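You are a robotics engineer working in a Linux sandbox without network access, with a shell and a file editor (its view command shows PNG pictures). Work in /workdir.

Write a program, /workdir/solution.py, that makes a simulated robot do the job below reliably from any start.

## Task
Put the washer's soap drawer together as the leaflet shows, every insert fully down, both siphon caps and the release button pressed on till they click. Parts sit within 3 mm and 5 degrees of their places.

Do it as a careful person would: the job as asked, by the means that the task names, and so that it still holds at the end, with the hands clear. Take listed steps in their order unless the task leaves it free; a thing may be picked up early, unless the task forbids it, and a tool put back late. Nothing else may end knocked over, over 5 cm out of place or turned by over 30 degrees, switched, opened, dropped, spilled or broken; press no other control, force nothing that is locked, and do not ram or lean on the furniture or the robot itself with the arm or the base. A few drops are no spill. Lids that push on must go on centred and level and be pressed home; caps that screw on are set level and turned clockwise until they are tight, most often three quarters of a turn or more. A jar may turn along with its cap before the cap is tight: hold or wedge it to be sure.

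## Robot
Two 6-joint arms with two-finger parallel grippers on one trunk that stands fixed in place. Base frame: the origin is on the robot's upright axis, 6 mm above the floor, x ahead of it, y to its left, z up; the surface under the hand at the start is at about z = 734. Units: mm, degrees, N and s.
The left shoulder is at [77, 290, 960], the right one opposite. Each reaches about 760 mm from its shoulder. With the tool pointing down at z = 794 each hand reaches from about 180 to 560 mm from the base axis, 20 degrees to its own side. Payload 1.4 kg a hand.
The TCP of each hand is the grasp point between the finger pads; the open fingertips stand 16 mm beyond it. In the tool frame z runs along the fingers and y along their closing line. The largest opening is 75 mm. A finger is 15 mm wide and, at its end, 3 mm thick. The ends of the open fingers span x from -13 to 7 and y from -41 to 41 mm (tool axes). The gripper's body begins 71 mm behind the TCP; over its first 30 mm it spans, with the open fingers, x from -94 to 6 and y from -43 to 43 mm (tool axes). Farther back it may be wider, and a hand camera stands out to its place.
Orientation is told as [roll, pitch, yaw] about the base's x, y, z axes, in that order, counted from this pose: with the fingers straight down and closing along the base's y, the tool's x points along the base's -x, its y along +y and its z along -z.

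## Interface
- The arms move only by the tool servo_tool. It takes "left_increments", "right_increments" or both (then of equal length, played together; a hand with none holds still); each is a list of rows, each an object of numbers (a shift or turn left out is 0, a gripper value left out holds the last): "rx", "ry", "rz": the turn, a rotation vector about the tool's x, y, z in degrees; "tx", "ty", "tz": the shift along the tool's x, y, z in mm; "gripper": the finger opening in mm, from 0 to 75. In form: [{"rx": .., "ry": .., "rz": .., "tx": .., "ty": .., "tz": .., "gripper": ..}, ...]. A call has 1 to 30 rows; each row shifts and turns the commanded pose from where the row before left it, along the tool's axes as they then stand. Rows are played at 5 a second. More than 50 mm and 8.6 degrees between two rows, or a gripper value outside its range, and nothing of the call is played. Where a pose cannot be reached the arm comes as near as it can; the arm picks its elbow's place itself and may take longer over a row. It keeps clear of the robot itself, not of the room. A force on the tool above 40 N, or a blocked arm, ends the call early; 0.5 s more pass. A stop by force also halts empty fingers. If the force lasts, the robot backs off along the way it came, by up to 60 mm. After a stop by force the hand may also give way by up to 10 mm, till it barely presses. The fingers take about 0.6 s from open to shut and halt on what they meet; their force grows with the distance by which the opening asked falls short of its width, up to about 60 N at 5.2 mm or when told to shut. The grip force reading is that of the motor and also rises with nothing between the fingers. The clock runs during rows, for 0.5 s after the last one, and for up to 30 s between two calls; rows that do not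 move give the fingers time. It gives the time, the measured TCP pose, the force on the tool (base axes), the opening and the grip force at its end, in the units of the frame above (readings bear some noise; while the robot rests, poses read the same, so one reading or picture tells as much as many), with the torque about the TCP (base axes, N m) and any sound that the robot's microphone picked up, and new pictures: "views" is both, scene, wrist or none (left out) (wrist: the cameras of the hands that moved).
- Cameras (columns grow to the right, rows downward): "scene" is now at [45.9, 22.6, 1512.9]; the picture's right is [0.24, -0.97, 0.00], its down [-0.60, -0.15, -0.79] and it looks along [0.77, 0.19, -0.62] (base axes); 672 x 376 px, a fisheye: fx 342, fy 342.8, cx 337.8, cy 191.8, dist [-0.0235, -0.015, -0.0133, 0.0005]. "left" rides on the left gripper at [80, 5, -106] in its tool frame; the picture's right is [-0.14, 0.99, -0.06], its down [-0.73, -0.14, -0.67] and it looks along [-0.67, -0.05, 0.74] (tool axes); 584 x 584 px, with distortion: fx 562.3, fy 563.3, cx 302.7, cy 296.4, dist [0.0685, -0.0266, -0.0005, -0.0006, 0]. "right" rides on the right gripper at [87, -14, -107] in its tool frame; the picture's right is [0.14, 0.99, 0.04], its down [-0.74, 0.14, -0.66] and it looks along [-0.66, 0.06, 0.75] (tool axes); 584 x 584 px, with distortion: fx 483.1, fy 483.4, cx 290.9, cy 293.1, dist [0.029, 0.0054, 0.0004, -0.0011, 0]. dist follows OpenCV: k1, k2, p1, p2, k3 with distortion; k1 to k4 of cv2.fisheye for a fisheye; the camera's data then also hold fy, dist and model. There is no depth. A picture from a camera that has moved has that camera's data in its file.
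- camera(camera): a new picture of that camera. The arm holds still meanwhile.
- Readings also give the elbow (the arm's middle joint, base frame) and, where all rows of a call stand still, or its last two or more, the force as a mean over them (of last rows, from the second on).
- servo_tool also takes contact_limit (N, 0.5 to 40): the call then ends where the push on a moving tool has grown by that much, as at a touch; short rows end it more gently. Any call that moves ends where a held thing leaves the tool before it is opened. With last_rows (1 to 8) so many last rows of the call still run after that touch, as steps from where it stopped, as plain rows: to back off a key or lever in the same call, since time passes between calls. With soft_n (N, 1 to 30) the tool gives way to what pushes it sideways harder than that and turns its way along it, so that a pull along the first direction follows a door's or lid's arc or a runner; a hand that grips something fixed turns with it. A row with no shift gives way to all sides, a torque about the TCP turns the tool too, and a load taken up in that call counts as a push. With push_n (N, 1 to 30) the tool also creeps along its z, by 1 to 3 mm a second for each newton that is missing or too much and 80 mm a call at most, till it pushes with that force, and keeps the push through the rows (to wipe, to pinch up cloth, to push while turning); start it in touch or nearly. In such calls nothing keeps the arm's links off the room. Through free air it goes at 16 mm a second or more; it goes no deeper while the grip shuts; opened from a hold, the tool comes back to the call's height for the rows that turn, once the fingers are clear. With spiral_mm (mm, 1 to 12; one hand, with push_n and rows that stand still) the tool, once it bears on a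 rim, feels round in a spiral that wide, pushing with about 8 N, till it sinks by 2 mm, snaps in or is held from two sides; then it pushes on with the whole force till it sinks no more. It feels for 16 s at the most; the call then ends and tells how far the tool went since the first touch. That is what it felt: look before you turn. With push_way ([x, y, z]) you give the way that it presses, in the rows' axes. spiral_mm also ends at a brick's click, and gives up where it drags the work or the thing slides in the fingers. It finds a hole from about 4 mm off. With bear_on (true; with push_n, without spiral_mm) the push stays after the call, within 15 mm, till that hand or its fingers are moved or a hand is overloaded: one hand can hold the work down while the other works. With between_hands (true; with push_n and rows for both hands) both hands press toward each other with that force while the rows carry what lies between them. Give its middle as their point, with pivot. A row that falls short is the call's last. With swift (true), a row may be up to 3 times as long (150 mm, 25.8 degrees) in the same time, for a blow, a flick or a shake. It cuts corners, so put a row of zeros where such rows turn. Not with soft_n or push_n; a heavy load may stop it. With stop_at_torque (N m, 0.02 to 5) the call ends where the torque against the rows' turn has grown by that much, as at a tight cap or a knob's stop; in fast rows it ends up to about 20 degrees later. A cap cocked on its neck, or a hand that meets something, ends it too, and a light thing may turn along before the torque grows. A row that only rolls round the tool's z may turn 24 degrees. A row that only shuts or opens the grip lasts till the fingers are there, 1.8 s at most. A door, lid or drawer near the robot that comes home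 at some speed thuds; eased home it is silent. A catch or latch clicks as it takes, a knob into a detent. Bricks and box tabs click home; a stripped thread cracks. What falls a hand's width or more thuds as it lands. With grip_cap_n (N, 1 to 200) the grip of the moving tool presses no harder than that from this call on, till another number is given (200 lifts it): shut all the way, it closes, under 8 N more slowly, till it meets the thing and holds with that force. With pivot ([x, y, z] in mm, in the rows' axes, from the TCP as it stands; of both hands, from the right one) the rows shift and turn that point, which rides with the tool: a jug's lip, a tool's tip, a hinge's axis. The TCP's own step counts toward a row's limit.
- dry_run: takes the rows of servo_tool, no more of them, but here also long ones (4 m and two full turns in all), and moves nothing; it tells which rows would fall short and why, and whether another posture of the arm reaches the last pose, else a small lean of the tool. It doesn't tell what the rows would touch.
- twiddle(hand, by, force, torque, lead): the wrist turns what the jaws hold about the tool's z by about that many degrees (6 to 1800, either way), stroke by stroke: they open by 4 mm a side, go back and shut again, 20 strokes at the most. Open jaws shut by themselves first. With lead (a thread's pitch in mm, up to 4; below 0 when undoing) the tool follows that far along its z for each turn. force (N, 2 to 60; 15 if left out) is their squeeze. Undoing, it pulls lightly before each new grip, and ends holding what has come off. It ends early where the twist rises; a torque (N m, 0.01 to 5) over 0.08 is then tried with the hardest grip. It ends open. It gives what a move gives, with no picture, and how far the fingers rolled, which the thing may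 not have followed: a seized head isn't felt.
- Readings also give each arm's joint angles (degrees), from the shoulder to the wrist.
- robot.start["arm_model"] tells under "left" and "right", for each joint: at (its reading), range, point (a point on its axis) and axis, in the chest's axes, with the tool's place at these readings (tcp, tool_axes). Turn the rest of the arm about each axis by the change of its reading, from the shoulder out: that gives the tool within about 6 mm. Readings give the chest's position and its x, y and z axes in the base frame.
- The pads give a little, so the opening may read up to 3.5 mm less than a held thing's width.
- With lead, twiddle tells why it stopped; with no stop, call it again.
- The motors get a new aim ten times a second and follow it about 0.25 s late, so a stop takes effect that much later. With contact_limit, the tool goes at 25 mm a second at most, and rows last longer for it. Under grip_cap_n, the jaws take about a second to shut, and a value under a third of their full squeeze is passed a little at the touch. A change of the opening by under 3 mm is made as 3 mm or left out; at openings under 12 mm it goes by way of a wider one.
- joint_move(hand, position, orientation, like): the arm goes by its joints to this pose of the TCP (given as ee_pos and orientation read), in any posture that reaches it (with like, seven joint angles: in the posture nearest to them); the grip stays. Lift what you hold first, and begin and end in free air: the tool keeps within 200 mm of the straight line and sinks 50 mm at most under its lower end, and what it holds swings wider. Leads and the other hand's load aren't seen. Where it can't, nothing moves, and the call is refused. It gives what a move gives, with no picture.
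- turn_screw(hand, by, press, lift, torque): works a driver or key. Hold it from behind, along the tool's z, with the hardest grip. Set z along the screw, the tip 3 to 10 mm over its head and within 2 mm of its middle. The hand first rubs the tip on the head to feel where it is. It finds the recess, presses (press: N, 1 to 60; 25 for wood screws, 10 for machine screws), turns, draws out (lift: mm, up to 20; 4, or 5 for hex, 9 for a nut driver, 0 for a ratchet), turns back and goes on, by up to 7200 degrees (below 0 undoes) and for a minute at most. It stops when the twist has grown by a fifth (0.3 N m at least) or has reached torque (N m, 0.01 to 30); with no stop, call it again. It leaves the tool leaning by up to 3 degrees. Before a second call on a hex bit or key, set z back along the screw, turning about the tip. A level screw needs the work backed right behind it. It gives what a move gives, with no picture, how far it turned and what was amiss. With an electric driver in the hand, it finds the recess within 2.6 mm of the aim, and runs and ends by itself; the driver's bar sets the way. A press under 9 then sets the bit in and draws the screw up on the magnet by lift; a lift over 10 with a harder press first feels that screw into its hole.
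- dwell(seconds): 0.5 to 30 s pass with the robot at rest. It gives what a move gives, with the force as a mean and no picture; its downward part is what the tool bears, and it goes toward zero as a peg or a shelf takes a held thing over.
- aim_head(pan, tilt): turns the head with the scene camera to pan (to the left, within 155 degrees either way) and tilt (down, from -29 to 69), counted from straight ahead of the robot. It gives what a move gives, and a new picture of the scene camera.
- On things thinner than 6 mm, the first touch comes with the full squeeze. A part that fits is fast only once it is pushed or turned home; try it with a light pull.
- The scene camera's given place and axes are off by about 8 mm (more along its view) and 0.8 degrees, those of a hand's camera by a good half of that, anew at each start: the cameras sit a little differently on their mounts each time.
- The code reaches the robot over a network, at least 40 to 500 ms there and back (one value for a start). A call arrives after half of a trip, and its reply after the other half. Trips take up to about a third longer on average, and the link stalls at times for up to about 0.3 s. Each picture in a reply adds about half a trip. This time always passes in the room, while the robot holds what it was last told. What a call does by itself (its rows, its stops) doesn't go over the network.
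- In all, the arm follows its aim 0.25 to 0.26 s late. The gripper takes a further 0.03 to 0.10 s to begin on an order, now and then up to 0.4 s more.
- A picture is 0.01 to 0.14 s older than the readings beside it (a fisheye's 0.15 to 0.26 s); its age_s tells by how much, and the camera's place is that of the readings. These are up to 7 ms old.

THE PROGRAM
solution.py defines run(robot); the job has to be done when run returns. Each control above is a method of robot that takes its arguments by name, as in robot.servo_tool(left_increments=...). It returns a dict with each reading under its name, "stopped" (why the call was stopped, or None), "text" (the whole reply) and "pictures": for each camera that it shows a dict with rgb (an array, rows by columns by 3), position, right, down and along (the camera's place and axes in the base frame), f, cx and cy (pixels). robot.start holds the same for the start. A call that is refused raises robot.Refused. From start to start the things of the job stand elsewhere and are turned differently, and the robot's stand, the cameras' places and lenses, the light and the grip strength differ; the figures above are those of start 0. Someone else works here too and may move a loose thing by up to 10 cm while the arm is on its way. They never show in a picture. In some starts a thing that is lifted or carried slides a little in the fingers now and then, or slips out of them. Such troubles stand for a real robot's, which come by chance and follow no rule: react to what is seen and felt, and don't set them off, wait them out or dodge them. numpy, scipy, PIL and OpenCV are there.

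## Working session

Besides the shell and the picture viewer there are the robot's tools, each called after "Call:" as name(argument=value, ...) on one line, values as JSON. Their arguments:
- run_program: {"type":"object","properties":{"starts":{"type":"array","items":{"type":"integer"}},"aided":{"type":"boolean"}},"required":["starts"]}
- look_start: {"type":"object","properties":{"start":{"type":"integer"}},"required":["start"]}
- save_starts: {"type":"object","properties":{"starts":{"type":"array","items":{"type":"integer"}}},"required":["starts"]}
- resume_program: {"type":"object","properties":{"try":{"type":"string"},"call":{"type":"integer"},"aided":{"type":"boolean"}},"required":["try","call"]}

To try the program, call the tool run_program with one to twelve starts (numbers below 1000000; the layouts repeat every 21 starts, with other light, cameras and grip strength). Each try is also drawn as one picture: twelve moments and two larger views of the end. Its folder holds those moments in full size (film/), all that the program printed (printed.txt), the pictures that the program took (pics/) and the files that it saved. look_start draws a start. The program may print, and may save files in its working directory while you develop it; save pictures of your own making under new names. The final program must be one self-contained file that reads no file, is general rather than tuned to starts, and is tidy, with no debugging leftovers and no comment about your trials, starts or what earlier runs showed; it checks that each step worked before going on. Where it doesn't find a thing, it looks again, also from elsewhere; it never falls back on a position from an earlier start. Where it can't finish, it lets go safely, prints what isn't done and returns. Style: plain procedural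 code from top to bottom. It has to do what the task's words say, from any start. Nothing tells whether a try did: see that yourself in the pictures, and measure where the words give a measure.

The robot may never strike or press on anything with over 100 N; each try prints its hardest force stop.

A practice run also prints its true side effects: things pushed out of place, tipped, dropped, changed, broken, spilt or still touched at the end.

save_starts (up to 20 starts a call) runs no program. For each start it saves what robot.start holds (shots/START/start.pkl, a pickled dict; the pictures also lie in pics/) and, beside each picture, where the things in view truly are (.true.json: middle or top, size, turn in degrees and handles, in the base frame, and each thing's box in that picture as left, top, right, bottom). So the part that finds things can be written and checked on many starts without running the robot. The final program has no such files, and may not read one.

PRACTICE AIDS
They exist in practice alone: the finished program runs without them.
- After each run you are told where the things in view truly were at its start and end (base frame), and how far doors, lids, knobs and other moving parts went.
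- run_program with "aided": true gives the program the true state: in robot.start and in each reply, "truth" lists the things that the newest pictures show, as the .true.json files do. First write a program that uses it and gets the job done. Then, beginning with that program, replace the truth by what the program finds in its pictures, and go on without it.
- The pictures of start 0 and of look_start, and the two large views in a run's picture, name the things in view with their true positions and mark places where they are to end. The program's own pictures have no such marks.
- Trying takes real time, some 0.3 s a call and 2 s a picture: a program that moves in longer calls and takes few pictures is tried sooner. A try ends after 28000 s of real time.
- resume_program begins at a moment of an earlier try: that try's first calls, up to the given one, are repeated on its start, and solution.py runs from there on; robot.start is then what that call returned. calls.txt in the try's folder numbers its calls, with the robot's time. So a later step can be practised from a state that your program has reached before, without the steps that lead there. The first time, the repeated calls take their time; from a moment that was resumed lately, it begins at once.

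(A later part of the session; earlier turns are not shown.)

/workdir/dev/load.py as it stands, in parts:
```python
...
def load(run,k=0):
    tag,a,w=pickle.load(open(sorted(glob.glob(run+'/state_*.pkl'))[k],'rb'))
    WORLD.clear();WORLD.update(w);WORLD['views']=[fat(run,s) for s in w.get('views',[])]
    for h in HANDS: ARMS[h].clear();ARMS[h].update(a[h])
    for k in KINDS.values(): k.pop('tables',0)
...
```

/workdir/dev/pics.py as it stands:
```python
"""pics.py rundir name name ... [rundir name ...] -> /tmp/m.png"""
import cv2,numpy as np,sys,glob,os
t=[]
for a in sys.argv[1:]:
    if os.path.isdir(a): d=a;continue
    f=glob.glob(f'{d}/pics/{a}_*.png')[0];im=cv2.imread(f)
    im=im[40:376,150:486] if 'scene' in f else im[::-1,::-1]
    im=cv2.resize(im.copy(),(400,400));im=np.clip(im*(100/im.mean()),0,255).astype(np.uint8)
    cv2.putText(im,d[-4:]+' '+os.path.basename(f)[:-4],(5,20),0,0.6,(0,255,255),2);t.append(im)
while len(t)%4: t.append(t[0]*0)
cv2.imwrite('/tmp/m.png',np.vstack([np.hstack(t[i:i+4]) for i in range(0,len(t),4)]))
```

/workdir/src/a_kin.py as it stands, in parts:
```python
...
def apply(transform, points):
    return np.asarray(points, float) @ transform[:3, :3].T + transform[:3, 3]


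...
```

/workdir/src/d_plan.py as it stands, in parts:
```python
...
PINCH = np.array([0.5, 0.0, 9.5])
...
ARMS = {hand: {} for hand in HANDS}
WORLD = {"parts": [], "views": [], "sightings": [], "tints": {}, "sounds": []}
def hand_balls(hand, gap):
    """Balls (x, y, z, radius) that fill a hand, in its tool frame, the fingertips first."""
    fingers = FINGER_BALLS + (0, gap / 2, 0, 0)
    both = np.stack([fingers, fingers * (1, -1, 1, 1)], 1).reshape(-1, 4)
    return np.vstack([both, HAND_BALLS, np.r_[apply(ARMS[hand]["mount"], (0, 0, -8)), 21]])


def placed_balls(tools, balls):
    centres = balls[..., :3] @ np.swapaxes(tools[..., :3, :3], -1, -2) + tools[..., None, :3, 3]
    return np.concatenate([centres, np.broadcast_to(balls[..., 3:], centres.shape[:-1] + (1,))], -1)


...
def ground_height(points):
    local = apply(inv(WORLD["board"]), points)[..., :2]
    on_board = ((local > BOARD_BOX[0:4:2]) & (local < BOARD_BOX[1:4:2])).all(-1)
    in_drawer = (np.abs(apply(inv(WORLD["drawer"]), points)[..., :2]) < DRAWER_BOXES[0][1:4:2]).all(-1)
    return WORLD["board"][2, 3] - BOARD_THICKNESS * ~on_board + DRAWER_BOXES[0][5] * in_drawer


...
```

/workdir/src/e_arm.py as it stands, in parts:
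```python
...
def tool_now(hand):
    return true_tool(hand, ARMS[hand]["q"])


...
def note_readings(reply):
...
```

```bash
cd /workdir && cat src/z_run.py; sed -n '/^def play/,/^def raised/p' src/e_arm.py
```

```text
# ---------------------------------------------------------------------------
# The job
# ---------------------------------------------------------------------------
def is_in_the_way(other, part, step):
    """Whether a part could be brought to its seat if the other were not there."""
    place, other["pose"] = other["pose"], None
    move = plan_move(part, step)
    other["pose"] = place
    return move is not None


def next_move(robot, step):
    """The part to move next for a step, and its move: a part for the step, or else one that is in its way."""
    loose = [part for part in WORLD["parts"] if not part.get("done")]
    wanted = [part for part in loose if part["kind"] == step["kind"]]
    for part in loose:
        if part["pose"] is None:
            search_for(robot, part)
    seat = apply(WORLD["drawer"], step["seat"])
    wanted.sort(key=lambda part: (not part.get("in work"), norm(part["pose"][:3, 3] - seat)))
    for part in wanted:
        if not inspect(robot, part):
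            raise lose(part)
        move = plan_move(part, step)
        if move:
            part["in work"] = True
            return part, move
    spots = np.array([wanted[0]["pose"][:3, 3], seat])
    near = [(norm(part["pose"][:3, 3] - spots, axis=1).min(), part) for part in loose if part is not wanted[0]]
    culprits = ([part for distance, part in near if distance < 250 and is_in_the_way(part, wanted[0], step)]
                or [part for distance, part in near if distance < 80])
    for part in sorted(culprits, key=lambda culprit: REGRIP_COST[culprit["kind"]]):
        move = inspect(robot, part) and plan_move(part, None)
        if move:
            return part, move
    raise Trouble(f"the {step['name']} cannot be gripped where it lies")


def do_step(robot, step):
    """Move parts till this step of the leaflet is done; after a mishap, look again and go on from there."""
    mishaps = []
    for _ in range(18):
        try:
            for hand in HANDS:
                if ARMS[hand]["held"]:
                    put_aside(robot, hand)
            checkpoint(step["name"])
            part, move = next_move(robot, step)
            log("PLAN", step["name"], part["kind"], move["hand"], move["final"], bool(move["passed_on"]), move["opening"], [round(np.degrees(np.arcsin((move[k] @ grip_table("left", part["kind"])[0][move["grip"]])[2, 0]))) for k in ("start", "target")], move["start"][:3, 3], move["target"][:3, 3])
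            take(robot, part, move)
            if move["passed_on"]:
                move = move["passed_on"]
                hand_over(robot, part, move)
            if move["final"]:
                insert(robot, move["hand"], step, move["target"])
                return
            set_down(robot, move["hand"], move["target"])
        except Trouble as trouble:
            log("TROUBLE", trouble)
            mishaps.append(trouble)
            if len(mishaps) > 7:
                raise
    raise Trouble(f"the {step['name']} could not be brought to its place")


def run(robot):
    left_to_do = list(STEPS)
    try:
        get_bearings(robot)
        survey(robot)
        find_parts(robot)
        for step in STEPS:
            do_step(robot, step)
            left_to_do.pop(0)
    except (Trouble, robot.Refused) as trouble:
        print(f"Stopped because {trouble}. Not done: {', '.join(step['name'] for step in left_to_do)}.")
    for hand in HANDS:
        try:
            if ARMS[hand].get("held"):
                put_aside(robot, hand)
            if "board" in WORLD:
                travel(robot, hand, parked(hand))
        except (Trouble, robot.Refused) as trouble:
            print(f"The {hand} hand is not clear: {trouble}.")
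    if not left_to_do:
        print("The soap drawer is put together.")
def play(robot, hand, aims, gap=None):
    """Command one set of joint angles after the other."""
    arm, rows = ARMS[hand], []
    for aim in np.clip(aims, JOINT_LOW, JOINT_HIGH):
        whole = inv(forward(hand, arm["aim"])) @ forward(hand, aim)
        count = int(max(norm(whole[:3, 3]) / 47, norm(turn_vector(whole)) / 8.3)) + 1
        tools = [forward(hand, q) for q in np.linspace(arm["aim"], aim, count + 1)]
        for change in (inv(a) @ b for a, b in zip(tools, tools[1:])):
            values = np.r_[change[:3, 3], turn_vector(change)].tolist()
            rows.append(dict(zip(("tx", "ty", "tz", "rx", "ry", "rz"), values)))
        arm["aim"] = aim
    if gap is not None:
        rows[0]["gripper"] = float(np.clip(gap, 0, WIDE_OPEN))
    for first in range(0, len(rows), 30):
        reply = robot.servo_tool(**{hand + "_increments": rows[first:first + 30]})
        note_readings(reply)
        if reply["stopped"]:
            # A stop also sets the other arm's commanded pose to its measured one.
            ARMS[other_hand(hand)]["aim"] = ARMS[other_hand(hand)]["q"]
        if reply["stopped"] or "out of reach" in reply["text"]:
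            arm.update(aim=arm["q"], astray=True)
            raise Trouble(f"the {hand} arm was stopped: {reply['stopped'] or 'out of reach'}")


def lead_for(hand, change, slow=False):
    """The commands' lead that moves joints the way of the change and leaves the others at rest."""
    down, up = ARMS[hand]["leads"]
    way = np.sign(change) * (np.abs(change) > 0.15)
    return (up + down) / 2 + (up - down) / 2 * way * (SLOW_FRICTION if slow else 1)


def relax(robot, hand, gap=None):
    """Gently take the tension out of the joints, and set the fingers."""
    tense, slack = ARMS[hand]["aim"], ARMS[hand]["q"] + lead_for(hand, np.zeros(6))
    play(robot, hand, list(np.linspace(tense, slack, int(np.abs(tense - slack).max()) + 2)[1:]) + [slack], gap)


def jog(robot, hand, way):
    """The smallest move of the shoulder, down (1) or up (-1). Tells whether the tool was free to go."""
    before, height = ARMS[hand]["q"], tool_now(hand)[2, 3]
    for extra in (0.85, 1.25, 1.8, 2.5):
        play(robot, hand, [before + lead_for(hand, way * SHOULDER) + way * extra * SHOULDER] * 2)
        if way > 0 and ARMS[hand]["force"][2] > 3:
            break
        if way * (ARMS[hand]["q"] - before)[1] > 0.25:
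            return way * (height - tool_now(hand)[2, 3]) > 1.2
    return False


def follow(robot, hand, path, stride=35.0, gap=None, learn=True):
    """Go through the joint angles of a path, the tool by about the stride (mm) a row."""
    arm = ARMS[hand]
    corners, aims = [arm["q"]] + list(path), []
    for start, end in zip(corners, corners[1:]):
        sweep = jacobian(hand, (start + end) / 2) @ (end - start)
        count = int(max(norm(sweep[:3]) / stride, norm(sweep[3:]) / min(7.5, stride / 2))) + 1
        aims += list(np.linspace(start, end, count + 1)[1 if aims else 0:] + lead_for(hand, end - start, not learn))
    play(robot, hand, aims + aims[-1:] * 2, gap)
    if learn:
        for joint in np.flatnonzero(np.abs(corners[-1] - corners[-2]) > 1):
            way = int(corners[-1][joint] > corners[-2][joint])
            surprise = arm["aim"][joint] - arm["q"][joint] - arm["leads"][way, joint]
            arm["leads"][way, joint] += 0.3 * np.clip(surprise, -0.7, 0.7)


def go_straight(robot, hand, goal, stride=10.0):
    start = tool_now(hand)
    step = difference(goal, start, start[:3, 3])
    shares = np.linspace(0, 1, int(norm(step[:3]) / 25) + 2)[1:]
    path = [joints_for(hand, nudged(start, step * share, start[:3, 3])) for share in shares]
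    if path[-1] is None:
        raise Trouble(f"the {hand} hand cannot reach its goal")
    follow(robot, hand, [q for q in path if q is not None], stride, learn=False)


def point_slopes(hand, point):
    """The Jacobian of a point that rides with the tool."""
    slopes = jacobian(hand, ARMS[hand]["q"] + ARMS[hand]["offsets"])
    slopes[:3] += np.cross(np.radians(slopes[3:].T), tool_now(hand)[:3, :3] @ point).T
    return slopes


def lead_for_force(hand, point, force):
    """The commands' lead with which a point of the tool exerts a force (N)."""
    return np.degrees(point_slopes(hand, point)[:3].T @ force) / 1000 / STIFFNESS


def lean_on(robot, hand, bearing, force, twist=0.0):
    """Let the shoulder bear down by so many degrees beyond its friction, while the fingers or what they hold
    exert a force and are twisted about the upright by so many degrees."""
    arm = ARMS[hand]
    point = arm["held"]["in_hand"][:3, 3] if arm["held"] else PINCH
    change = bearing * SHOULDER + twist / point_slopes(hand, point)[5, 5] * ROLL
    aim = arm["q"] + change + lead_for(hand, change) + lead_for_force(hand, point, force)
    aim[1] -= lead_for_force(hand, point, force * Z)[1]
    play(robot, hand, list(np.linspace(arm["aim"], aim, int(np.abs(aim - arm["aim"])[3:].max()) + 2)[1:]) + [aim])


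def wrist_change(hand, goal, point, lowered, axes):
    """The change of the wrist's joints that brings a point of the tool in line, along the third of the axes,
    with its place in the goal pose, and the miss that it mends. If the shoulder is yet to lower the tool,
    its arc is allowed for."""
    here, both = tool_now(hand), np.kron(np.eye(2), axes.T)
    slopes, miss = both @ point_slopes(hand, point), both @ difference(goal, here, apply(here, point))
    rows, joints = ([0, 1, 5, 2], [3, 4, 5, 1]) if lowered else ([0, 1, 5], [3, 4, 5])
    change = np.r_[0, 0, 0, np.linalg.lstsq(slopes[np.ix_(rows, joints)], miss[rows], rcond=0.01)[0][:3]]
    return change, miss - slopes[:, 1] * miss[2] / slopes[2, 1] if lowered else miss


def nudge_wrist(robot, hand, change, boost):
    """Turn the wrist's joints a little. The boost grows for those that lag."""
    before, way = ARMS[hand]["q"], np.sign(change) * (np.abs(change) > (1, 1, 1, 0.06, 0.08, 0.25))
    sides = (way > 0).astype(int), np.arange(6)
    change = np.clip(change, -2, 2) * np.abs(way)
    play(robot, hand, [before + change + lead_for(hand, way) + way * boost[sides]] * 2)
    boost[sides] += 0.8 * np.clip(way * (before + change - ARMS[hand]["q"]), -0.3, 0.5)


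def settle(robot, hand, goal, point=PINCH, tolerance=1.0, lowered=False, axes=np.eye(3), tries=7):
    """Bring a point of the tool over its place in the goal pose. The large joints move in jerks,
    so this is left to the wrist."""
    boost = np.zeros((2, 6))
    for _ in range(tries):
        change, miss = wrist_change(hand, goal, point, lowered, axes)
        if norm(miss[:2]) < tolerance and abs(miss[5]) < tolerance:
            break
        nudge_wrist(robot, hand, change, boost)


def raised(hand, q, height):
```

```bash
cd /workdir && cat > /tmp/t5.py <<'E'
exec(open('/workdir/dev/load.py').read())
run=sys.argv[1];a,b=int(sys.argv[2]),int(sys.argv[3]);h=sys.argv[4];load(run,0);R=pickle.load(open(run+'/replies.pkl','rb'))
for i in range(a-1,b):
    r=R[i][3]
    if h+'_ee_pos' not in r: continue
    note_readings(r);A=ARMS[h];T=tool_now(h);tips=placed_balls(T,hand_balls(h,A['gap']));low=tips@(0,0,1,-1)-ground_height(tips[:,:3])
    print(i+1,R[i][0][:5],apply(T,PINCH),'gap',A['gap'],'F',A['force'],'lead',R[i][1][h]-A['q'],'low %.1f'%low.min(),low.argmin())
print(T[:3,:3].round(2).tolist(), WORLD['leaflet'][:3,3])
E
python /tmp/t5.py runs/051_start9470 33 50 left; for f in $(ls runs/03[5-9]*/log.txt runs/0[45]*/log.txt); do grep -A1 -h "sloping" $f | grep -B1 gripped | grep -v '^--' | paste - - | sed "s|^|${f:5:13} |" | awk '{$1=$1};1' | sed 's/\[[^]]*\] [0-9]*\/[0-9]* gripped/gripped/' | cut -c1-130; done; cat dev/x_grip.py | head -30
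```

```text
33 joint [692.1  96.  777.4] gap 41.9 F [ 2.2 -1.   0.5] lead [ 0.3  0.2  1.3 -1.7 -0.5 -0.3] low 11.1 1
35 servo [692.2  94.9 771.9] gap 41.9 F [ 6.3 -0.4 -0.7] lead [ 0.1 -1.2  1.4 -1.4 -0.1  0.2] low 5.0 1
36 servo [691.3  93.8 769.4] gap 41.9 F [-7.8  2.   3.4] lead [ 0.1  1.5 -0.   0.  -0.  -0.1] low 2.5 1
37 servo [691.4  93.4 770. ] gap 41.9 F [-2.4  0.5  0.5] lead [ 0.  -0.3  0.3  1.   1.3 -0.8] low 3.1 1
38 servo [691.5  93.7 770. ] gap 41.9 F [-0.7 -0.3  0.3] lead [-0.  -0.3  0.2  1.5  1.9 -0.8] low 3.1 1
39 servo [691.4  93.7 769.9] gap 41.9 F [ 1.3 -0.8  1.2] lead [ 0.  -0.1 -0.3  2.3  2.1 -0.1] low 3.0 1
40 servo [691.6  94.4 769.9] gap 41.9 F [-1.9  0.6  1.4] lead [-0.1 -0.4  0.3  2.1  2.7 -1. ] low 3.0 1
41 servo [691.7  96.7 768.2] gap 32.0 F [ 5.2 -1.  -1. ] lead [-0.  -0.2 -0.5  0.1 -0.8  0.1] low 3.7 1
42 servo [691.5  96.5 766.7] gap 32.0 F [-4.   0.9  2.1] lead [ 0.   1.5  0.2 -0.2 -0.1  0.2] low 2.3 1
43 servo [691.4  96.6 766.6] gap 32.0 F [-4.6  1.7  2. ] lead [-0.   1.9  0.2 -0.3 -0.   0.1] low 2.2 1
44 servo [691.3  96.6 766.2] gap 32.0 F [-6.6  2.5  4.1] lead [-0.   2.4  0.2 -0.2 -0.   0.1] low 1.8 1
45 servo [690.6  96.6 763.5] gap 20.8 F [-7.2  2.4  5.8] lead [-0.   2.1  0.1 -0.1  0.1  0. ] low 2.0 1
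46 servo [691.6  98.3 763.6] gap 20.8 F [-8.4  2.9  4. ] lead [-0.   2.   0.1 -1.3  0.6 -0.1] low 2.0 1
47 servo [695.6  98.8 764.2] gap 20.8 F [-3.7  0.5  2.6] lead [ 0.3  1.6  0.4 -1.7  0.8 -0.4] low 2.6 1
48 servo [698.5  99.3 765.6] gap 13.5 F [-2.6  0.6  2.2] lead [ 0.2  1.5  0.3 -0.8  0.7 -0.3] low 5.8 1
49 servo [698.4  98.5 766.6] gap 13.5 F [-3.5  1.2  0.3] lead [ 0.  -0.2  0.  -0.2  0.1  0.1] low 6.8 1
50 servo [696.4  99.3 781.7] gap 13.5 F [ 2.8  0.  -1.7] lead [-0.1 -2.1  0.   0.3 -0.   0.1] low 21.9 1
[[0.31, 0.85, 0.43], [0.75, 0.06, -0.66], [-0.59, 0.52, -0.62]] [ 731.1 -129.3  751.5]
035_start6010 49/15 sloping 19.0 [-6.9 0.5 5.8 -0.5 0.9 0. ] gripped 14.6 [-6.5 0.4 5.7 -0.5 0.8 0. ]
035_start6010 88/23 sloping 18.6 [-2. -3.7 3.8 0. 0.1 0. ] gripped 13.9 [-2.1 -3.8 3.6 0. 0.1 0.1]
035_start6010 119/26 sloping 18.8 [ 0.7 -1.9 2.6 -0.3 -0.7 0.2] gripped 14.5 [ 0.3 -2. 2.5 -0.3 -0.6 0.2]
035_start6011 47/15 sloping 19.0 [-7.7 0.3 3.9 0.5 0.8 0. ] gripped 14.6 [-7.5 0.4 3.7 0.5 0.8 0. ]
035_start6014 46/15 sloping 19.0 [-7.3 -3.9 4.9 0. 0.8 -0.2] gripped 13.8 [-5.1 -3.6 5.7 0.2 0.2 -0.2]
035_start6014 77/18 sloping 18.7 [-4.9 -2.4 5.6 -0.5 -0.1 -0. ] gripped 14.3 [-4.3 -2.9 5.7 -0.4 -0.2 -0.1]
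035_start6014 114/26 sloping 19.0 [-5.7 -3.9 2.4 -1. 0.5 -0.1] gripped 13.8 [-5.5 -3.8 2.5 -0.9 0.4 -0.1]
035_start6014 145/29 sloping 18.7 [-4.1 -5.2 4.7 1.2 1. -0.4] gripped 13.8 [-3.8 -5.4 4.9 1.3 1. -0.4]
035_start6014 175/32 sloping 18.7 [-0.4 -3.9 5.5 1.7 0.5 -0.2] gripped 13.8 [-0.1 -4.1 5.2 1.8 0.4 -0.1]
035_start6026 45/15 sloping 18.9 [-5.5 -0.1 6.1 -0.1 0.9 -0.1] gripped 13.7 [-3.6 -0. 7.5 -0.2 0.4 -0.1]
035_start6026 77/18 sloping 18.5 [-6.2 -0.1 5.3 -1.3 0.1 -0.3] gripped 14.4 [-6.3 -0.2 5. -1.3 0.2 -0.4]
035_start6026 106/21 sloping 18.9 [-5.6 0.8 6.1 0.7 -0.1 0.1] gripped 14.8 [-5.4 0.7 5.7 0.7 -0.1 0.1]
035_start6026 139/24 sloping 18.5 [-7.5 0.3 5.3 -1.4 1.7 -0.1] gripped 14.4 [-7.8 -0.4 5.2 -1.4 1.7 -0.1]
035_start6026 171/27 sloping 18.9 [-6.9 -0.1 6.9 0.1 1.1 -0.2] gripped 13.7 [-5.9 -0.2 7.2 0. 0.7 -0.3]
035_start6031 49/15 sloping 18.8 [-7.4 -0. 5.9 0.9 0.1 -0. ] gripped 14.8 [-5.7 -0.3 6.8 0.9 -0.3 0. ]
035_start6031 79/18 sloping 18.8 [-5.6 0.5 6. 1.4 0.5 0. ] gripped 14.6 [-5.5 0.5 5.8 1.4 0.5 0. ]
035_start6035 48/15 sloping 18.9 [-7.9 -0.2 6.7 -0.8 0.8 0.1] gripped 13.6 [-6.5 0.6 7.9 -0.5 0.4 -0.1]
035_start6035 74/18 sloping 18.5 [-4.3 -2.6 7.5 -0.6 0.3 -0.1] gripped 13.6 [-2.4 -2.4 8.3 -0.3 -0.3 -0.2]
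035_start6035 103/21 sloping 18.9 [-8.1 -2.9 7.4 -0.7 -0.3 -0.1] gripped 13.6 [-5.7 -2.1 8.3 -0.5 -1. -0.1]
035_start6035 135/24 sloping 18.9 [-3. -1.8 5.8 -0.3 -1.2 -0. ] gripped 14.7 [-2.9 -1.6 5.8 -0.3 -1.2 -0. ]
035_start6035 167/27 sloping 18.5 [-5.5 0.4 5.8 -1.3 -0.8 0.1] gripped 13.6 [-5.3 0. 5.7 -1.3 -0.8 0.1]
035_start6047 49/15 sloping 19.1 [-6.5 0.3 8.1 0.2 0.3 0.2] gripped 0.0 [-4.4 -2.3 9. -0.3 -0.2 -0.4]
035_start6068 41/15 sloping 18.9 [-5.5 0.2 6.1 -0.9 0.3 -0.4] gripped 13.7 [-4.2 0.3 7.2 -1. -0. -0.4]
035_start6068 71/18 sloping 19.5 [-7.6 -0.1 7.8 0. 0.9 -0. ] gripped 0.0 [-5. -1.7 8.7 -0.7 0.2 -0.5]
035_start6068 109/26 sloping 18.9 [-5.7 -0.7 6.1 -2.1 0.5 0.1] gripped 0.0 [-6.3 -1.6 0.5 -2.2 0.6 -0.3]
035_start6089 49/15 sloping 18.7 [-5.5 1.5 6.3 -0.5 0.6 0.2] gripped 13.7 [-4.7 1.5 6.4 -0.5 0.4 0.2]
035_start6089 81/18 sloping 18.7 [-7.1 -0.2 5.7 0.4 0.6 0.1] gripped 14.0 [-6.7 -0.3 5.8 0.3 0.5 0.1]
035_start6089 118/21 sloping 18.7 [-5.2 -2.4 5.2 0.2 0.1 -0.2] gripped 13.7 [-4.6 -3.1 5.9 0.2 -0.2 -0.2]
035_start6089 160/24 sloping 18.4 [-7.3 -3. 6.8 2.8 -0.3 -0.3] gripped 13.0 [-5.8 -3.1 7.8 2.7 -0.8 -0.3]
035_start6089 198/27 sloping 18.7 [-4.6 -2.9 5.1 1.7 0.3 -0.2] gripped 13.7 [-4.1 -3.3 5.6 1.6 0. -0.3]
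035_start6089 240/30 sloping 18.4 [-4.2 -6.2 6.1 2.3 -1.1 -0.6] gripped 13.7 [-3.9 -6.6 5.9 2.3 -1.2 -0.7]
036_start6026 41/15 sloping 2 [-2.1 1.7 6.5] 1.58 gripped 13.7 [ 1.5 2.5 7.8 -0.7 -1.4 0.1]
036_start6026 69/18 sloping 2 [-0.4 2.7 4.8] 2.38 gripped 13.7 [-0.2 2.7 4.7 1.4 -1.2 0.9]
036_start6026 97/21 sloping 2 [0.4 1.2 5.8] 3.36 gripped 13.7 [ 1.7 1.1 5.4 -2. -0.1 -0. ]
036_start6026 123/24 sloping 2 [2.2 1.6 6.4] 5.36 gripped 13.7 [ 6.4 1.6 9.4 -1. -2. 0.1]
036_start6026 152/27 sloping 1 [-2.3 -0.1 7. ] 2.17 gripped 13.7 [-0.7 -0.1 7.7 -0.3 0.3 -0.4]
036_start6026 182/30 sloping 2 [-0.5 0.6 7.6] 3.99 gripped 13.7 [ 4. 0.2 10.8 -0.4 -0.5 0.2]
036_start6031 46/15 sloping 2 [-2.1 -0.3 7.1] 1.17 gripped 14.6 [-0.6 -0.1 6.7 0.8 -1.1 0.2]
036_start6031 76/18 sloping 2 [-0.6 0.9 7.5] 2.45 gripped 14.6 [ 3. 0.1 7.7 1.3 -1.6 0.4]
036_start6031 106/21 sloping 2 [ 1. -1.7 8. ] 4.86 gripped 14.6 [ 3.6 -2.1 8.7 1.5 -2.2 0.1]
036_start6031 137/24 sloping 2 [ 3.4 -1.3 8.6] 6.94 gripped 14.8 [ 4.1 -1.6 8.9 0.9 -2.2 0. ]
036_start6031 166/27 sloping 2 [2.3 0.1 8.9] 4.79 gripped 15.1 [ 2.9 -0.4 8.6 1.1 -2. 0.4]
036_start6031 196/30 sloping 2 [-2.1 0. 7.6] 1.08 gripped 14.8 [-1.4 -0.5 7.2 -1.4 0.6 -0.5]
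036_start6047 48/15 sloping 3 [5. 3.8 8.7] 8.93 gripped 0.0 [13.5 4.9 17.1 -0.1 -5. 1. ]
036_start6047 71/18 sloping 2 [-5.1 1.8 7.1] 1.49 gripped 13.5 [-2.9 3.4 7.8 -2.3 0. 1.3]
036_start6047 101/21 sloping 2 [-4.3 0.9 6.9] 1.4 gripped 13.9 [-3.6 1.9 6.6 -0.5 -0.3 0.6]
036_start6047 130/24 sloping 3 [0. 7.6 8. ] 7.87 gripped 13.9 [ 1.4 9.8 8. -1.3 -1.2 1.7]
036_start6047 158/27 sloping 2 [-2. 2. 6.7] 3.14 gripped 13.5 [-1.6 2.4 6.5 -2.7 0.1 0.5]
036_start6047 188/30 sloping 3 [0.5 6.7 7.1] 6.92 gripped 13.9 [ 1.1 8.1 7.1 -1.7 -1.2 1.7]
036_start6052 46/15 sloping 3 [7. 1.5 6.5] 8.84 gripped 15.0 [ 9.4 0.9 7.7 0.4 -2.8 0.5]
036_start6052 79/18 sloping 3 [-1.1 0.9 6.3] 1.56 gripped 15.0 [ 5.8 -0.2 6.6 0.2 -2. 0.1]
036_start6052 109/21 sloping 3 [ 5.4 -2.3 5.9] 7.71 gripped 14.4 [10. -2.3 6.1 -0.3 -3.8 0.1]
036_start6052 142/24 sloping 3 [ 5.5 -1. 7.3] 8.16 gripped 0.0 [ 9.4 -1.8 8.8 1. -3.3 0.2]
036_start6052 163/27 sloping 1 [-0.3 -0. 5.6] 2.14 gripped 0.0 [ 3.4 0.2 6.6 0.6 -2.3 0.4]
036_start6056 46/16 sloping 3 [0.4 1.8 7.2] 4.65 gripped 13.9 [ 1.3 2.4 6.7 0.5 -1.8 0.1]
036_start6056 76/19 sloping 2 [-2. 0.2 7.9] 2.54 gripped 14.2 [-1.4 0.4 7.9 -1. -0.7 0. ]
036_start6056 106/22 sloping 2 [-2.5 0.1 8.4] 2.33 gripped 13.9 [-1.2 0.8 8.6 -0.3 -1. 0.1]
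036_start6056 135/25 sloping 2 [-2.2 0.3 6.4] 1.22 gripped 14.5 [ 2.8 2.4 8.4 -0.4 -1.6 0.4]
036_start6056 166/28 sloping 2 [0.1 2.2 7.1] 4.12 gripped 13.9 [ 1.6 2.8 7.2 -0.4 -0.6 0.4]
036_start6056 201/31 sloping 2 [-2.6 -0.5 7.7] 1.28 gripped 14.5 [ 0.8 2. 8.9 -1.5 -1.2 0.4]
036_start6068 47/15 sloping 2 [-1.7 2. 6.6] 1.96 gripped 13.7 [ 2.1 3.3 8.1 -0.4 -1.3 0.6]
036_start6068 74/18 sloping 3 [3.9 4.3 9. ] 8.12 gripped 13.4 [ 5.2 4.5 9.6 -0.3 -3.4 0.7]
036_start6068 100/21 sloping 2 [-2.7 0.5 7.7] 1.54 gripped 13.7 [-2. 0.4 7.8 0.2 -1. -0.2]
036_start6068 130/24 sloping 2 [-0.7 1.7 7.7] 3.83 gripped 13.7 [ 0.6 2. 7.4 0. -0.7 0.4]
036_start6068 162/27 sloping 2 [0.1 2.2 6.9] 3.7 gripped 14.1 [ 1.9 2.4 6.9 -0.3 -0.9 0.8]
036_start6068 196/30 sloping 2 [0.6 1.4 7.4] 4.31 gripped 13.7 [ 3. 0.8 8.6 1.3 -1.5 0.6]
037_start6094 46/15 sloping 2.6 [-1.3 -1.1 5.7] 1.38 gripped 14.6 [ 4. -1.5 5.6 -0.9 -1.3 -0.1]
037_start6094 73/18 sloping 2 [-2.2 0.4 5.5] 0.28 gripped 14.9 [-1.7 0.4 5.1 1.5 0.1 -0. ]
037_start6094 99/21 sloping 2.6 [ 2.2 -1.9 5.3] 4.57 gripped 14.7 [ 8.7 -2.8 6. 0.5 -2.8 0.1]
037_start6094 128/24 sloping 2.6 [ 3.5 -0.1 6.3] 5.75 gripped 14.6 [ 6. -0.6 6.3 1.5 -2.1 0.4]
037_start6094 156/27 sloping 2 [-3.6 -0.3 5.7] -0.64 gripped 14.9 [ 1.1 -1.3 6.1 1. -1.4 0.1]
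037_start6094 184/30 sloping 2 [0.6 1.6 5.1] 2.22 gripped 14.9 [ 1.4 1.2 4.9 2.6 -1.9 0.4]
037_start6098 47/15 sloping 2 [-4.3 -0.3 6.9] 0.21 gripped 14.5 [-2.2 0. 7.9 0.1 -1.6 0.2]
037_start6098 104/25 sloping 2 [-2. 0.2 5.5] 1.05 gripped 13.6 [ 1.1 3.3 7.3 2.4 -1.3 0. ]
037_start6098 134/28 sloping 2 [2.4 0. 6.1] 4.35 gripped 13.8 [ 3.2 0.7 6.2 0.7 -1.5 -0.1]
037_start6110 47/15 sloping 2 [0.2 2.6 6.7] 3.74 gripped 13.4 [ 2.4 2.8 7.9 -0.5 -2.4 0.5]
037_start6110 79/18 sloping 2 [-2.6 1.6 7.2] 1.42 gripped 13.8 [-1. 1.6 7. -0.5 -1.6 0.2]
037_start6110 108/21 sloping 2 [-0.5 2. 7.8] 3.62 gripped 13.8 [ 0.5 1.7 8. -0. -1.5 0.5]
037_start6110 138/24 sloping 2.6 [ 0.4 -0.3 7.1] 3.8 gripped 13.8 [ 3.4 -0.3 7.3 3.2 -3.6 1.1]
037_start6110 166/27 sloping 2 [-3.9 2.2 6.6] 0.17 gripped 13.8 [-1.7 1.9 6.8 3.7 -2.1 1.1]
037_start6110 194/30 sloping 2 [-1.4 1. 7. ] 2.39 gripped 14.4 [ 0.6 0.8 6.9 1.9 -2.3 0.5]
037_start6115 46/15 sloping 2.6 [-1. 1. 2.5] 0.03 gripped 15.0 [ 3.2 0.4 3. 0.1 -2.1 0. ]
037_start6115 75/18 sloping 2 [ 6.1 -1.5 4.1] 7.36 gripped 14.5 [ 7.3 -1.7 4.5 0.1 -3.4 0.1]
037_start6115 102/21 sloping 2 [5.4 1.3 4.8] 6.74 gripped 14.8 [ 8. 1.1 5.3 0.5 -3.9 0.3]
037_start6115 129/24 sloping 2 [-0.1 1.2 3.4] 1.19 gripped 15.0 [ 5.6 0.8 4. 0.8 -2.6 0.2]
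037_start6115 153/27 sloping 2 [-1.4 -1.6 3.5] 0.47 gripped 15.0 [ 3.9 -2.6 3.6 0. -2.1 -0.3]
037_start6115 181/30 sloping 2 [-1.9 -0.6 3.9] 0.07 gripped 15.0 [ 2.1 -1.2 3.8 0.3 -1.8 0. ]
037_start6131 45/15 sloping 2.6 [-1.8 3.7 5.3] 0.9 gripped 14.5 [ 1.4 5.4 6.1 -0.6 -0.2 0.6]
037_start6131 77/18 sloping 2 [-1.5 0.5 6.5] 1.97 gripped 13.7 [ 0.4 0.5 6.6 -0.5 -0.5 0.1]
037_start6131 102/21 sloping 2 [0.9 2.9 5.7] 3.6 gripped 13.9 [ 2.2 3. 6. -1.1 -0.4 0.5]
037_start6131 131/24 sloping 2 [-3.9 1.7 5.9] -0.79 gripped 13.7 [ 0.9 2.2 7. -3.2 0.3 0.3]
037_start6131 160/27 sloping 2 [-1.4 1.1 6.5] 2.18 gripped 13.7 [ 1.1 0.9 6.2 -1.4 0.5 0.4]
037_start6131 188/30 sloping 2 [-3. 1. 5.6] 0.27 gripped 13.7 [-0.5 2. 6.2 -2. -0.4 0.2]
037_start6136 47/15 sloping 2 [-1.5 3.4 7.3] 1.33 gripped 14.6 [ 1.8 3.4 7.2 -0.2 -1.3 0.4]
037_start6136 93/20 sloping 2 [-1.4 0.7 8.4] 2.21 gripped 14.9 [-0.6 0.8 8.1 0.6 -1.6 -0.1]
037_start6136 123/23 sloping 2.6 [ 3.3 -1.2 9.5] 7.21 gripped 0.0 [ 9.6 -2.2 12.5 0.4 -3. 0.2]
038_start4015 47/15 sloping 2.6 [ 2.6 -1.3 4.1] 4.21 gripped 14.8 [ 2.9 -1.7 3.9 -0.2 -1.8 -0.2]
038_start4016 49/17 sloping 2.6 [-1.4 1.5 2.8] -0.76 gripped 14.6 [ 4.2 0.3 2.7 1.3 -0.5 0.3]
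038_start4016 643/150 sloping 2 [ 1. -0.3 -4.7] -0.63 gripped 2.9 [ 1.4 0.4 -4.3 0.3 -0.4 0.9]
038_start4019 48/15 sloping 2.6 [-2.5 1.2 6.2] 1.7 gripped 14.3 [ 0.4 1.7 7.5 0.7 -1.2 0.3]
038_start4022 43/15 sloping 2 [ 0.5 -0.3 3.8] 0.23 gripped 14.7 [-0. -0.6 3.6 0.8 1. -0.3]
038_start4022 130/29 sloping 2.6 [ 3.8 -2.3 4.8] 5.41 gripped 14.7 [ 8.8 -3.3 5.9 0.3 -3. -0.5]
038_start4022 447/80 sloping 2.6 [-5.9 8.7 -4.4] 4.62 gripped 3.1 [-5.9 8.9 -4.2 2.2 0.8 0.3]
038_start4023 45/15 sloping 1 [-1.1 -2. 2.8] 2.7 gripped 15.0 [-1.2 -1.4 2.3 -0.1 0.2 -0.3]
038_start4023 134/29 sloping 1 [ 3.2 -1.8 3.3] 1.57 gripped 13.9 [ 3.5 -1.8 2.8 -0.7 -1. -0.4]
038_start4024 47/15 sloping 2 [ 0.7 -0.6 3.4] 0.08 gripped 15.0 [ 0.9 -0.3 3.3 -0.7 1.3 0.4]
038_start4024 399/84 sloping 2.6 [ 8. -4.6 2.8] 1.6 gripped 17.8 [ 8.7 -6.7 3. -4.9 2. -2.7]
038_start4026 118/28 sloping 2 [-3.4 -2.1 16.2] 0.32 gripped 0.0 [ 6.4 -2.4 18.7 1.4 -1. 0. ]
038_start4026 139/30 sloping 2 [-1.9 -1.2 2.3] -0.99 gripped 14.5 [ 1.3 -1. 1.5 -0.2 0.1 -0.1]
038_start4028 127/29 sloping 2.6 [ 2.7 -2. 2.1] 3.38 gripped 14.6 [ 4.7 -2.8 1.8 0.2 -1.2 -0.6]
038_start4030 135/29 sloping 2 [-0.2 -0.4 3.7] 0.27 gripped 14.0 [-0. 0.1 3.7 -1.1 -0.9 -0.2]
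040_start4029 45/15 sloping 2 [-0.4 1.5 4.9] 2.1 gripped 14.9 [ 7.2 4.6 6. 2.2 -1.4 -0.2]
040_start4031 47/15 sloping 2 [-4. 1.1 6.8] -0.02 gripped 13.6 [ 2.1 4.4 8.9 -0.2 -1.5 0.5]
040_start4033 126/29 sloping 2 [-1.7 -0.8 2.4] -0.29 gripped 14.7 [-1.5 -0.9 2.1 -0.2 0.1 0. ]
040_start4034 47/15 sloping 4.2 [-1.2 0.2 2.6] -0.42 gripped 14.0 [ 9.1 -14.6 3.6 -2.6 -2.8 -0.4]
040_start4036 47/15 sloping 3.3 [ 3.2 -0.8 5.3] 5.24 gripped 15.0 [ 4.9 -1.5 5.1 -1.9 -2.5 -0.1]
040_start4037 619/140 sloping 2 [ 1.4 0.8 -3.2] 0.53 gripped 3.1 [ 3.4 -1. -1. 0.2 -1.1 0.2]
040_start4040 48/15 sloping 2 [-3.8 0.2 6.5] 0.46 gripped 14.4 [-3.7 0.7 6.4 -0.9 -1.4 0. ]
043_start4043 43/15 sloping 2 [ 1.1 -1.9 3.5] -0.04 gripped 13.9 [-1.2 -1.9 4. 0.1 1.1 -0.4]
043_start4043 137/29 sloping 2 [ 5.6 -2.5 4.6] 7.05 gripped 14.8 [ 7.3 -3.1 4.8 1.3 -1.8 -0.3]
043_start4043 375/74 sloping 2 [-5.6 1.9 -2.5] -0.54 gripped 3.1 [-7.3 3. -2. 1.8 2. 0.5]
043_start4044 46/15 sloping 2 [ 3.2 -0.5 3.8] 0.37 gripped 14.5 [ 3.3 -0.9 4. 0.4 -0.9 -0.1]
043_start4045 44/15 sloping 2 [-3.3 0.2 3.7] -0.41 gripped 14.7 [-2.4 -0.7 3.6 -0.4 0.8 -0.4]
043_start4049 141/29 sloping 1 [ 2.2 -1.3 2.2] 2.75 gripped 0.0 [ 6.8 -2.6 8.8 -0.7 -2.1 0. ]
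043_start4049 159/33 sloping 2 [ 5.5 -0.3 2.4] 5.91 gripped 13.1 [ 6.1 -0.9 3.3 -0.6 -2.3 0.1]
043_start4052 73/19 sloping 2 [-4.3 1.7 7.8] 1.15 gripped 14.0 [-3.2 1.8 8.5 1.5 -1.1 0.8]
043_start4052 100/22 sloping 2 [ 0.8 -0.6 3.5] -0.33 gripped 14.8 [-1.9 -0.3 3.8 1.8 2.4 0.2]
043_start4052 168/33 sloping 2 [4.7 6.5 8.5] 9.27 gripped 14.0 [ 6.3 6.7 8.7 0.6 -1.6 0.7]
043_start4055 44/15 sloping 2 [ 2.5 -4.3 5. ] 5.73 gripped 13.8 [ 2.7 -4.8 5.2 -0.7 -1.1 -0.6]
043_start4058 46/16 sloping 1 [1.6 1.8 2.5] 2.12 gripped 14.9 [ 2.3 1.4 1.7 1.1 -0.9 0. ]
043_start4058 387/76 sloping 2 [ 1.4 -0.4 0.7] 1.4 gripped 3.0 [ 1.6 -0.2 0.8 0.1 -1. 0.2]
047_start8417 50/17 sloping 2 [ 8. -5. 9.9] 10.36 gripped 0.0 [16.4 -7.6 18.7 -0.5 -4.4 -0.1]
047_start8417 63/19 sloping 2 [ 8.2 -3.1 3.7] 9.08 gripped 14.8 [ 9.8 -4.3 4. -1.1 -2.2 0.3]
047_start8417 95/22 sloping 2 [-2.7 -2. 3.6] -1.45 gripped 14.8 [ 1.4 -1.9 3.1 -0.1 -0. -0.6]
051_start2031 269/58 sloping 2 [-4.2 5.7 1.2] 5.76 gripped 2.0 [-2.7 7.7 2.7 1.5 -0.5 1.2]
051_start9470 47/15 sloping 2 [-0.9 2.2 6.9] 2.79 gripped 13.5 [ 1.9 2.7 8.3 1.2 -2.1 0.6]
051_start9470 142/31 sloping 2 [-0.1 0.6 2.5] 0.77 gripped 13.9 [ 3.4 2.8 2.6 -0.2 -1.1 0.2]
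import pickle
CMD={};LOG=[]
def rows_for(hand,poses):
    rows=[]
    for T in poses:
        d=inv(CMD[hand])@T;rv=turn_vector(d)
        rows.append(dict(zip(('tx','ty','tz','rx','ry','rz'),map(float,np.r_[d[:3,3],rv]))));CMD[hand]=T
    return rows
def go(robot,hand,T,gap=None,views='wrist',tag=''):
    q0=inverse(hand,CMD[hand]);q1=inverse(hand,T)
    assert np.isfinite(q0+q1).all()
    for n in range(2,100):
        P=[forward(hand,q0+(q1-q0)*s) for s in np.linspace(0,1,n+1)]
        D=[inv(a)@b for a,b in zip(P,P[1:])]
        if max(norm(d[:3,3]) for d in D)<35 and max(norm(turn_vector(d)) for d in D)<8: break
    rows=rows_for(hand,P[1:])+[{} for _ in range(3)]
    if gap is not None: rows[0]['gripper']=gap
    for i in range(0,len(rows),30):
        r=robot.servo_tool(**{hand+'_increments':rows[i:i+30]},views=views if i+30>=len(rows) else 'none')
        if r['stopped']: print('STOP',r['text']); raise RuntimeError
    LOG.append((tag,hand,T,r)); return r
def look(robot,hand,pt,dist,yaw,pitch,tag,roll=0):
    R=turn(Z*yaw)@turn(Y*pitch)@turn(X*roll)@DOWN
    d=unit([-0.50,0,0.87])
    T=pose(np.array(pt)-R@(np.array([83,0,-105])+d*dist),R)
    q=inverse(hand,T)
    pts=apply(T,[[0,41,16],[0,-41,16],[-94,45,-71],[-94,-45,-71],[110,0,-110],[-90,0,-260],[-44,50,-260],[-44,-50,-260]])
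    if not(np.all(q>JOINT_LOW+4) and np.all(q<JOINT_HIGH-4) and q[2]>25) or pts[:,2].min()<(835 if tag not in('cap','button','grille') else 800) or (pts[:,0]-640-(pts[:,2]-733)*0.45).max()>0:
        print('skip',tag,hand,yaw,pitch,q.round(),pts[:,2].min());return
    mid=shifted(CMD[hand],Z*max(0,890-CMD[hand][2,3]))
```

```bash
cd /workdir && sed -n 187,275p runs/051_start2031/log.txt | grep -v sync | cut -c1-150 | head -60; python - <<'E'
import glob,os,subprocess
F=sorted([f for f in glob.glob('runs/051_start2031/pics/*.png') if '/000_' not in f])
subprocess.run(['python','dev/pics.py','runs/051_start2031']+[os.path.basename(F[i-1])[:3] for i in (38,39,40,43,44,45,56,57)])
E
```

```text
212/37 checkpoint divider
214/38   registered 0.69 1573 [-1.3  1.2 -1.1  0.   0.  -0. ]
214/38 inspect divider 0.79 [ 0.7 -0.3  0.   0.1  0.1  0.1]
214/38   plan cost 6.79
214/38 PLAN divider divider left True False 29.0 [-50, -50] [471.2 138.  752.2] [ 543.7 -100.8  755.5]
217/39   registered 0.23 336 [-2.6  0.3  1.8 -0.1 -0.2 -0.1]
217/39 take divider 0.28 142 [ 4.9 -5.3  1.7 -0.   0.  -5.8]
217/39 TROUBLE the divider is not where it should be
217/39 checkpoint divider
220/40 overview [ 0.5  1.4 -0.7  0. ]
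222/41   registered 0.72 282 [ 1.8 -1.2  0.2 -0.1  0.  -0.1]
222/41    spot divider [670.  180.  739.8] [1 0] 0.28 0.32
222/41    spot divider [690.  140.  739.8] [1 0] 0.25 0.25
222/41    spot divider [715.  180.  739.8] [1 0] 0.25 0.25
224/42   registered 0.71 195 [-0.5 -0.2  0.3  0.1  0.1  0.1]
224/42    spot divider [670.  175.  739.8] [1 2 0] 0.33 0.34
224/42    spot divider [715.  170.  739.8] [1 2 0] 0.24 0.24
224/42    spot divider [695.  130.  739.8] [1 2 0] 0.24 0.25
226/43   registered 0.76 144 [ 0.9  1.   0.2 -0.1 -0.  -0.1]
226/43    spot divider [685.  165.  739.8] [0] 0.25 0.25
226/43    spot divider [645.  180.  751.8] [0] 0.27 0.3
226/43    spot divider [705.  125.  739.8] [0] 0.28 0.28
226/43 inspect divider 0.3 [ 2.2  3.5  0.4 -1.  -3.5  4.5]
228/44   registered 0.71 118 [-0.6 -1.7  0.4 -0.   0.   0. ]
228/44    spot divider [690.  170.  739.8] [0 1] 0.33 0.46
228/44    spot divider [735.  175.  739.8] [0 1] 0.38 0.51
228/44    spot divider [700.  125.  739.8] [1 0] 0.24 0.24
228/44 inspect divider 0.38 [ -32.3   -3.3  -29.1  -17.7  -10.4 -169.2]
230/45   registered 0.7 204 [ 2.3  0.4 -0.5  0.2  0.1 -0.1]
230/45    spot divider [695.  180.  739.8] [0 1 2] 0.25 0.25
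230/45    spot divider [740.  185.  739.8] [0 1 2] 0.24 0.24
230/45    spot divider [785.  180.  739.8] [0 1 2] 0.21 0.21
230/45 inspect divider 0.34 [ 0.7  5.1 -0.9 -0.  -0.1 -0.3]
232/46   registered 0.7 394 [-1.3 -0.1  1.6 -0.1 -0.1 -0.2]
232/46    spot divider [675.  175.  739.8] [1 2 3] 0.25 0.25
232/46    spot divider [695.  135.  739.8] [3 1 2] 0.26 0.26
232/46    spot divider [765.  180.  739.8] [3 2 1] 0.18 0.18
234/47   registered 0.72 279 [-0.3 -1.6  0.2 -0.1 -0.1  0.1]
234/47    spot divider [680.  175.  739.8] [1 2 4] 0.3 0.32
234/47    spot divider [700.  135.  739.8] [3 1 2] 0.27 0.27
234/47    spot divider [765.  180.  739.8] [3 2 4] 0.18 0.18
236/48   registered 0.74 231 [ 1.5  1.4 -0.8 -0.1  0.1 -0.1]
236/48    spot divider [685.  165.  739.8] [2 4 1] 0.24 0.24
236/48    spot divider [765.  180.  739.8] [2 4 1] 0.17 0.17
236/48    spot divider [705.  125.  739.8] [2 4 1] 0.28 0.28
238/49   registered 0.66 153 [-1.  -1.9  0.5 -0.  -0.  -0. ]
238/49    spot divider [685.  165.  739.8] [4 1 3] 0.25 0.25
238/49    spot divider [765.  180.  739.8] [4 1 3] 0.17 0.17
238/49    spot divider [705.  125.  739.8] [4 1 3] 0.28 0.28
240/50   registered 0.62 1268 [-1.4  0.1 -0.4 -0.1  0.2 -0.5]
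240/50    spot divider [680.  175.  739.8] [3 2 1] 0.23 0.23
240/50    spot divider [760.  170.  739.8] [3 2 1] 0.17 0.17
240/50    spot divider [715.  145.  739.8] [3 2 1] 0.27 0.27
242/51   registered 0.7 589 [-1.4 -0.9 -1.   0.1  0.   0.2]
242/51    spot divider [685.  165.  739.8] [2 1 3] 0.22 0.22
242/51    spot divider [765.  185.  739.8] [2 1 0] 0.16 0.16
242/51    spot divider [705.  125.  739.8] [2 1 0] 0.37 0.37
244/52   registered 0.79 106 [ 1.2  0.9  1.1 -0.   0.  -0. ]
244/52    spot divider [695.  120.  739.8] [0] 0.21 0.21
244/52    spot divider [685.  165.  739.8] [0] 0.23 0.23
```

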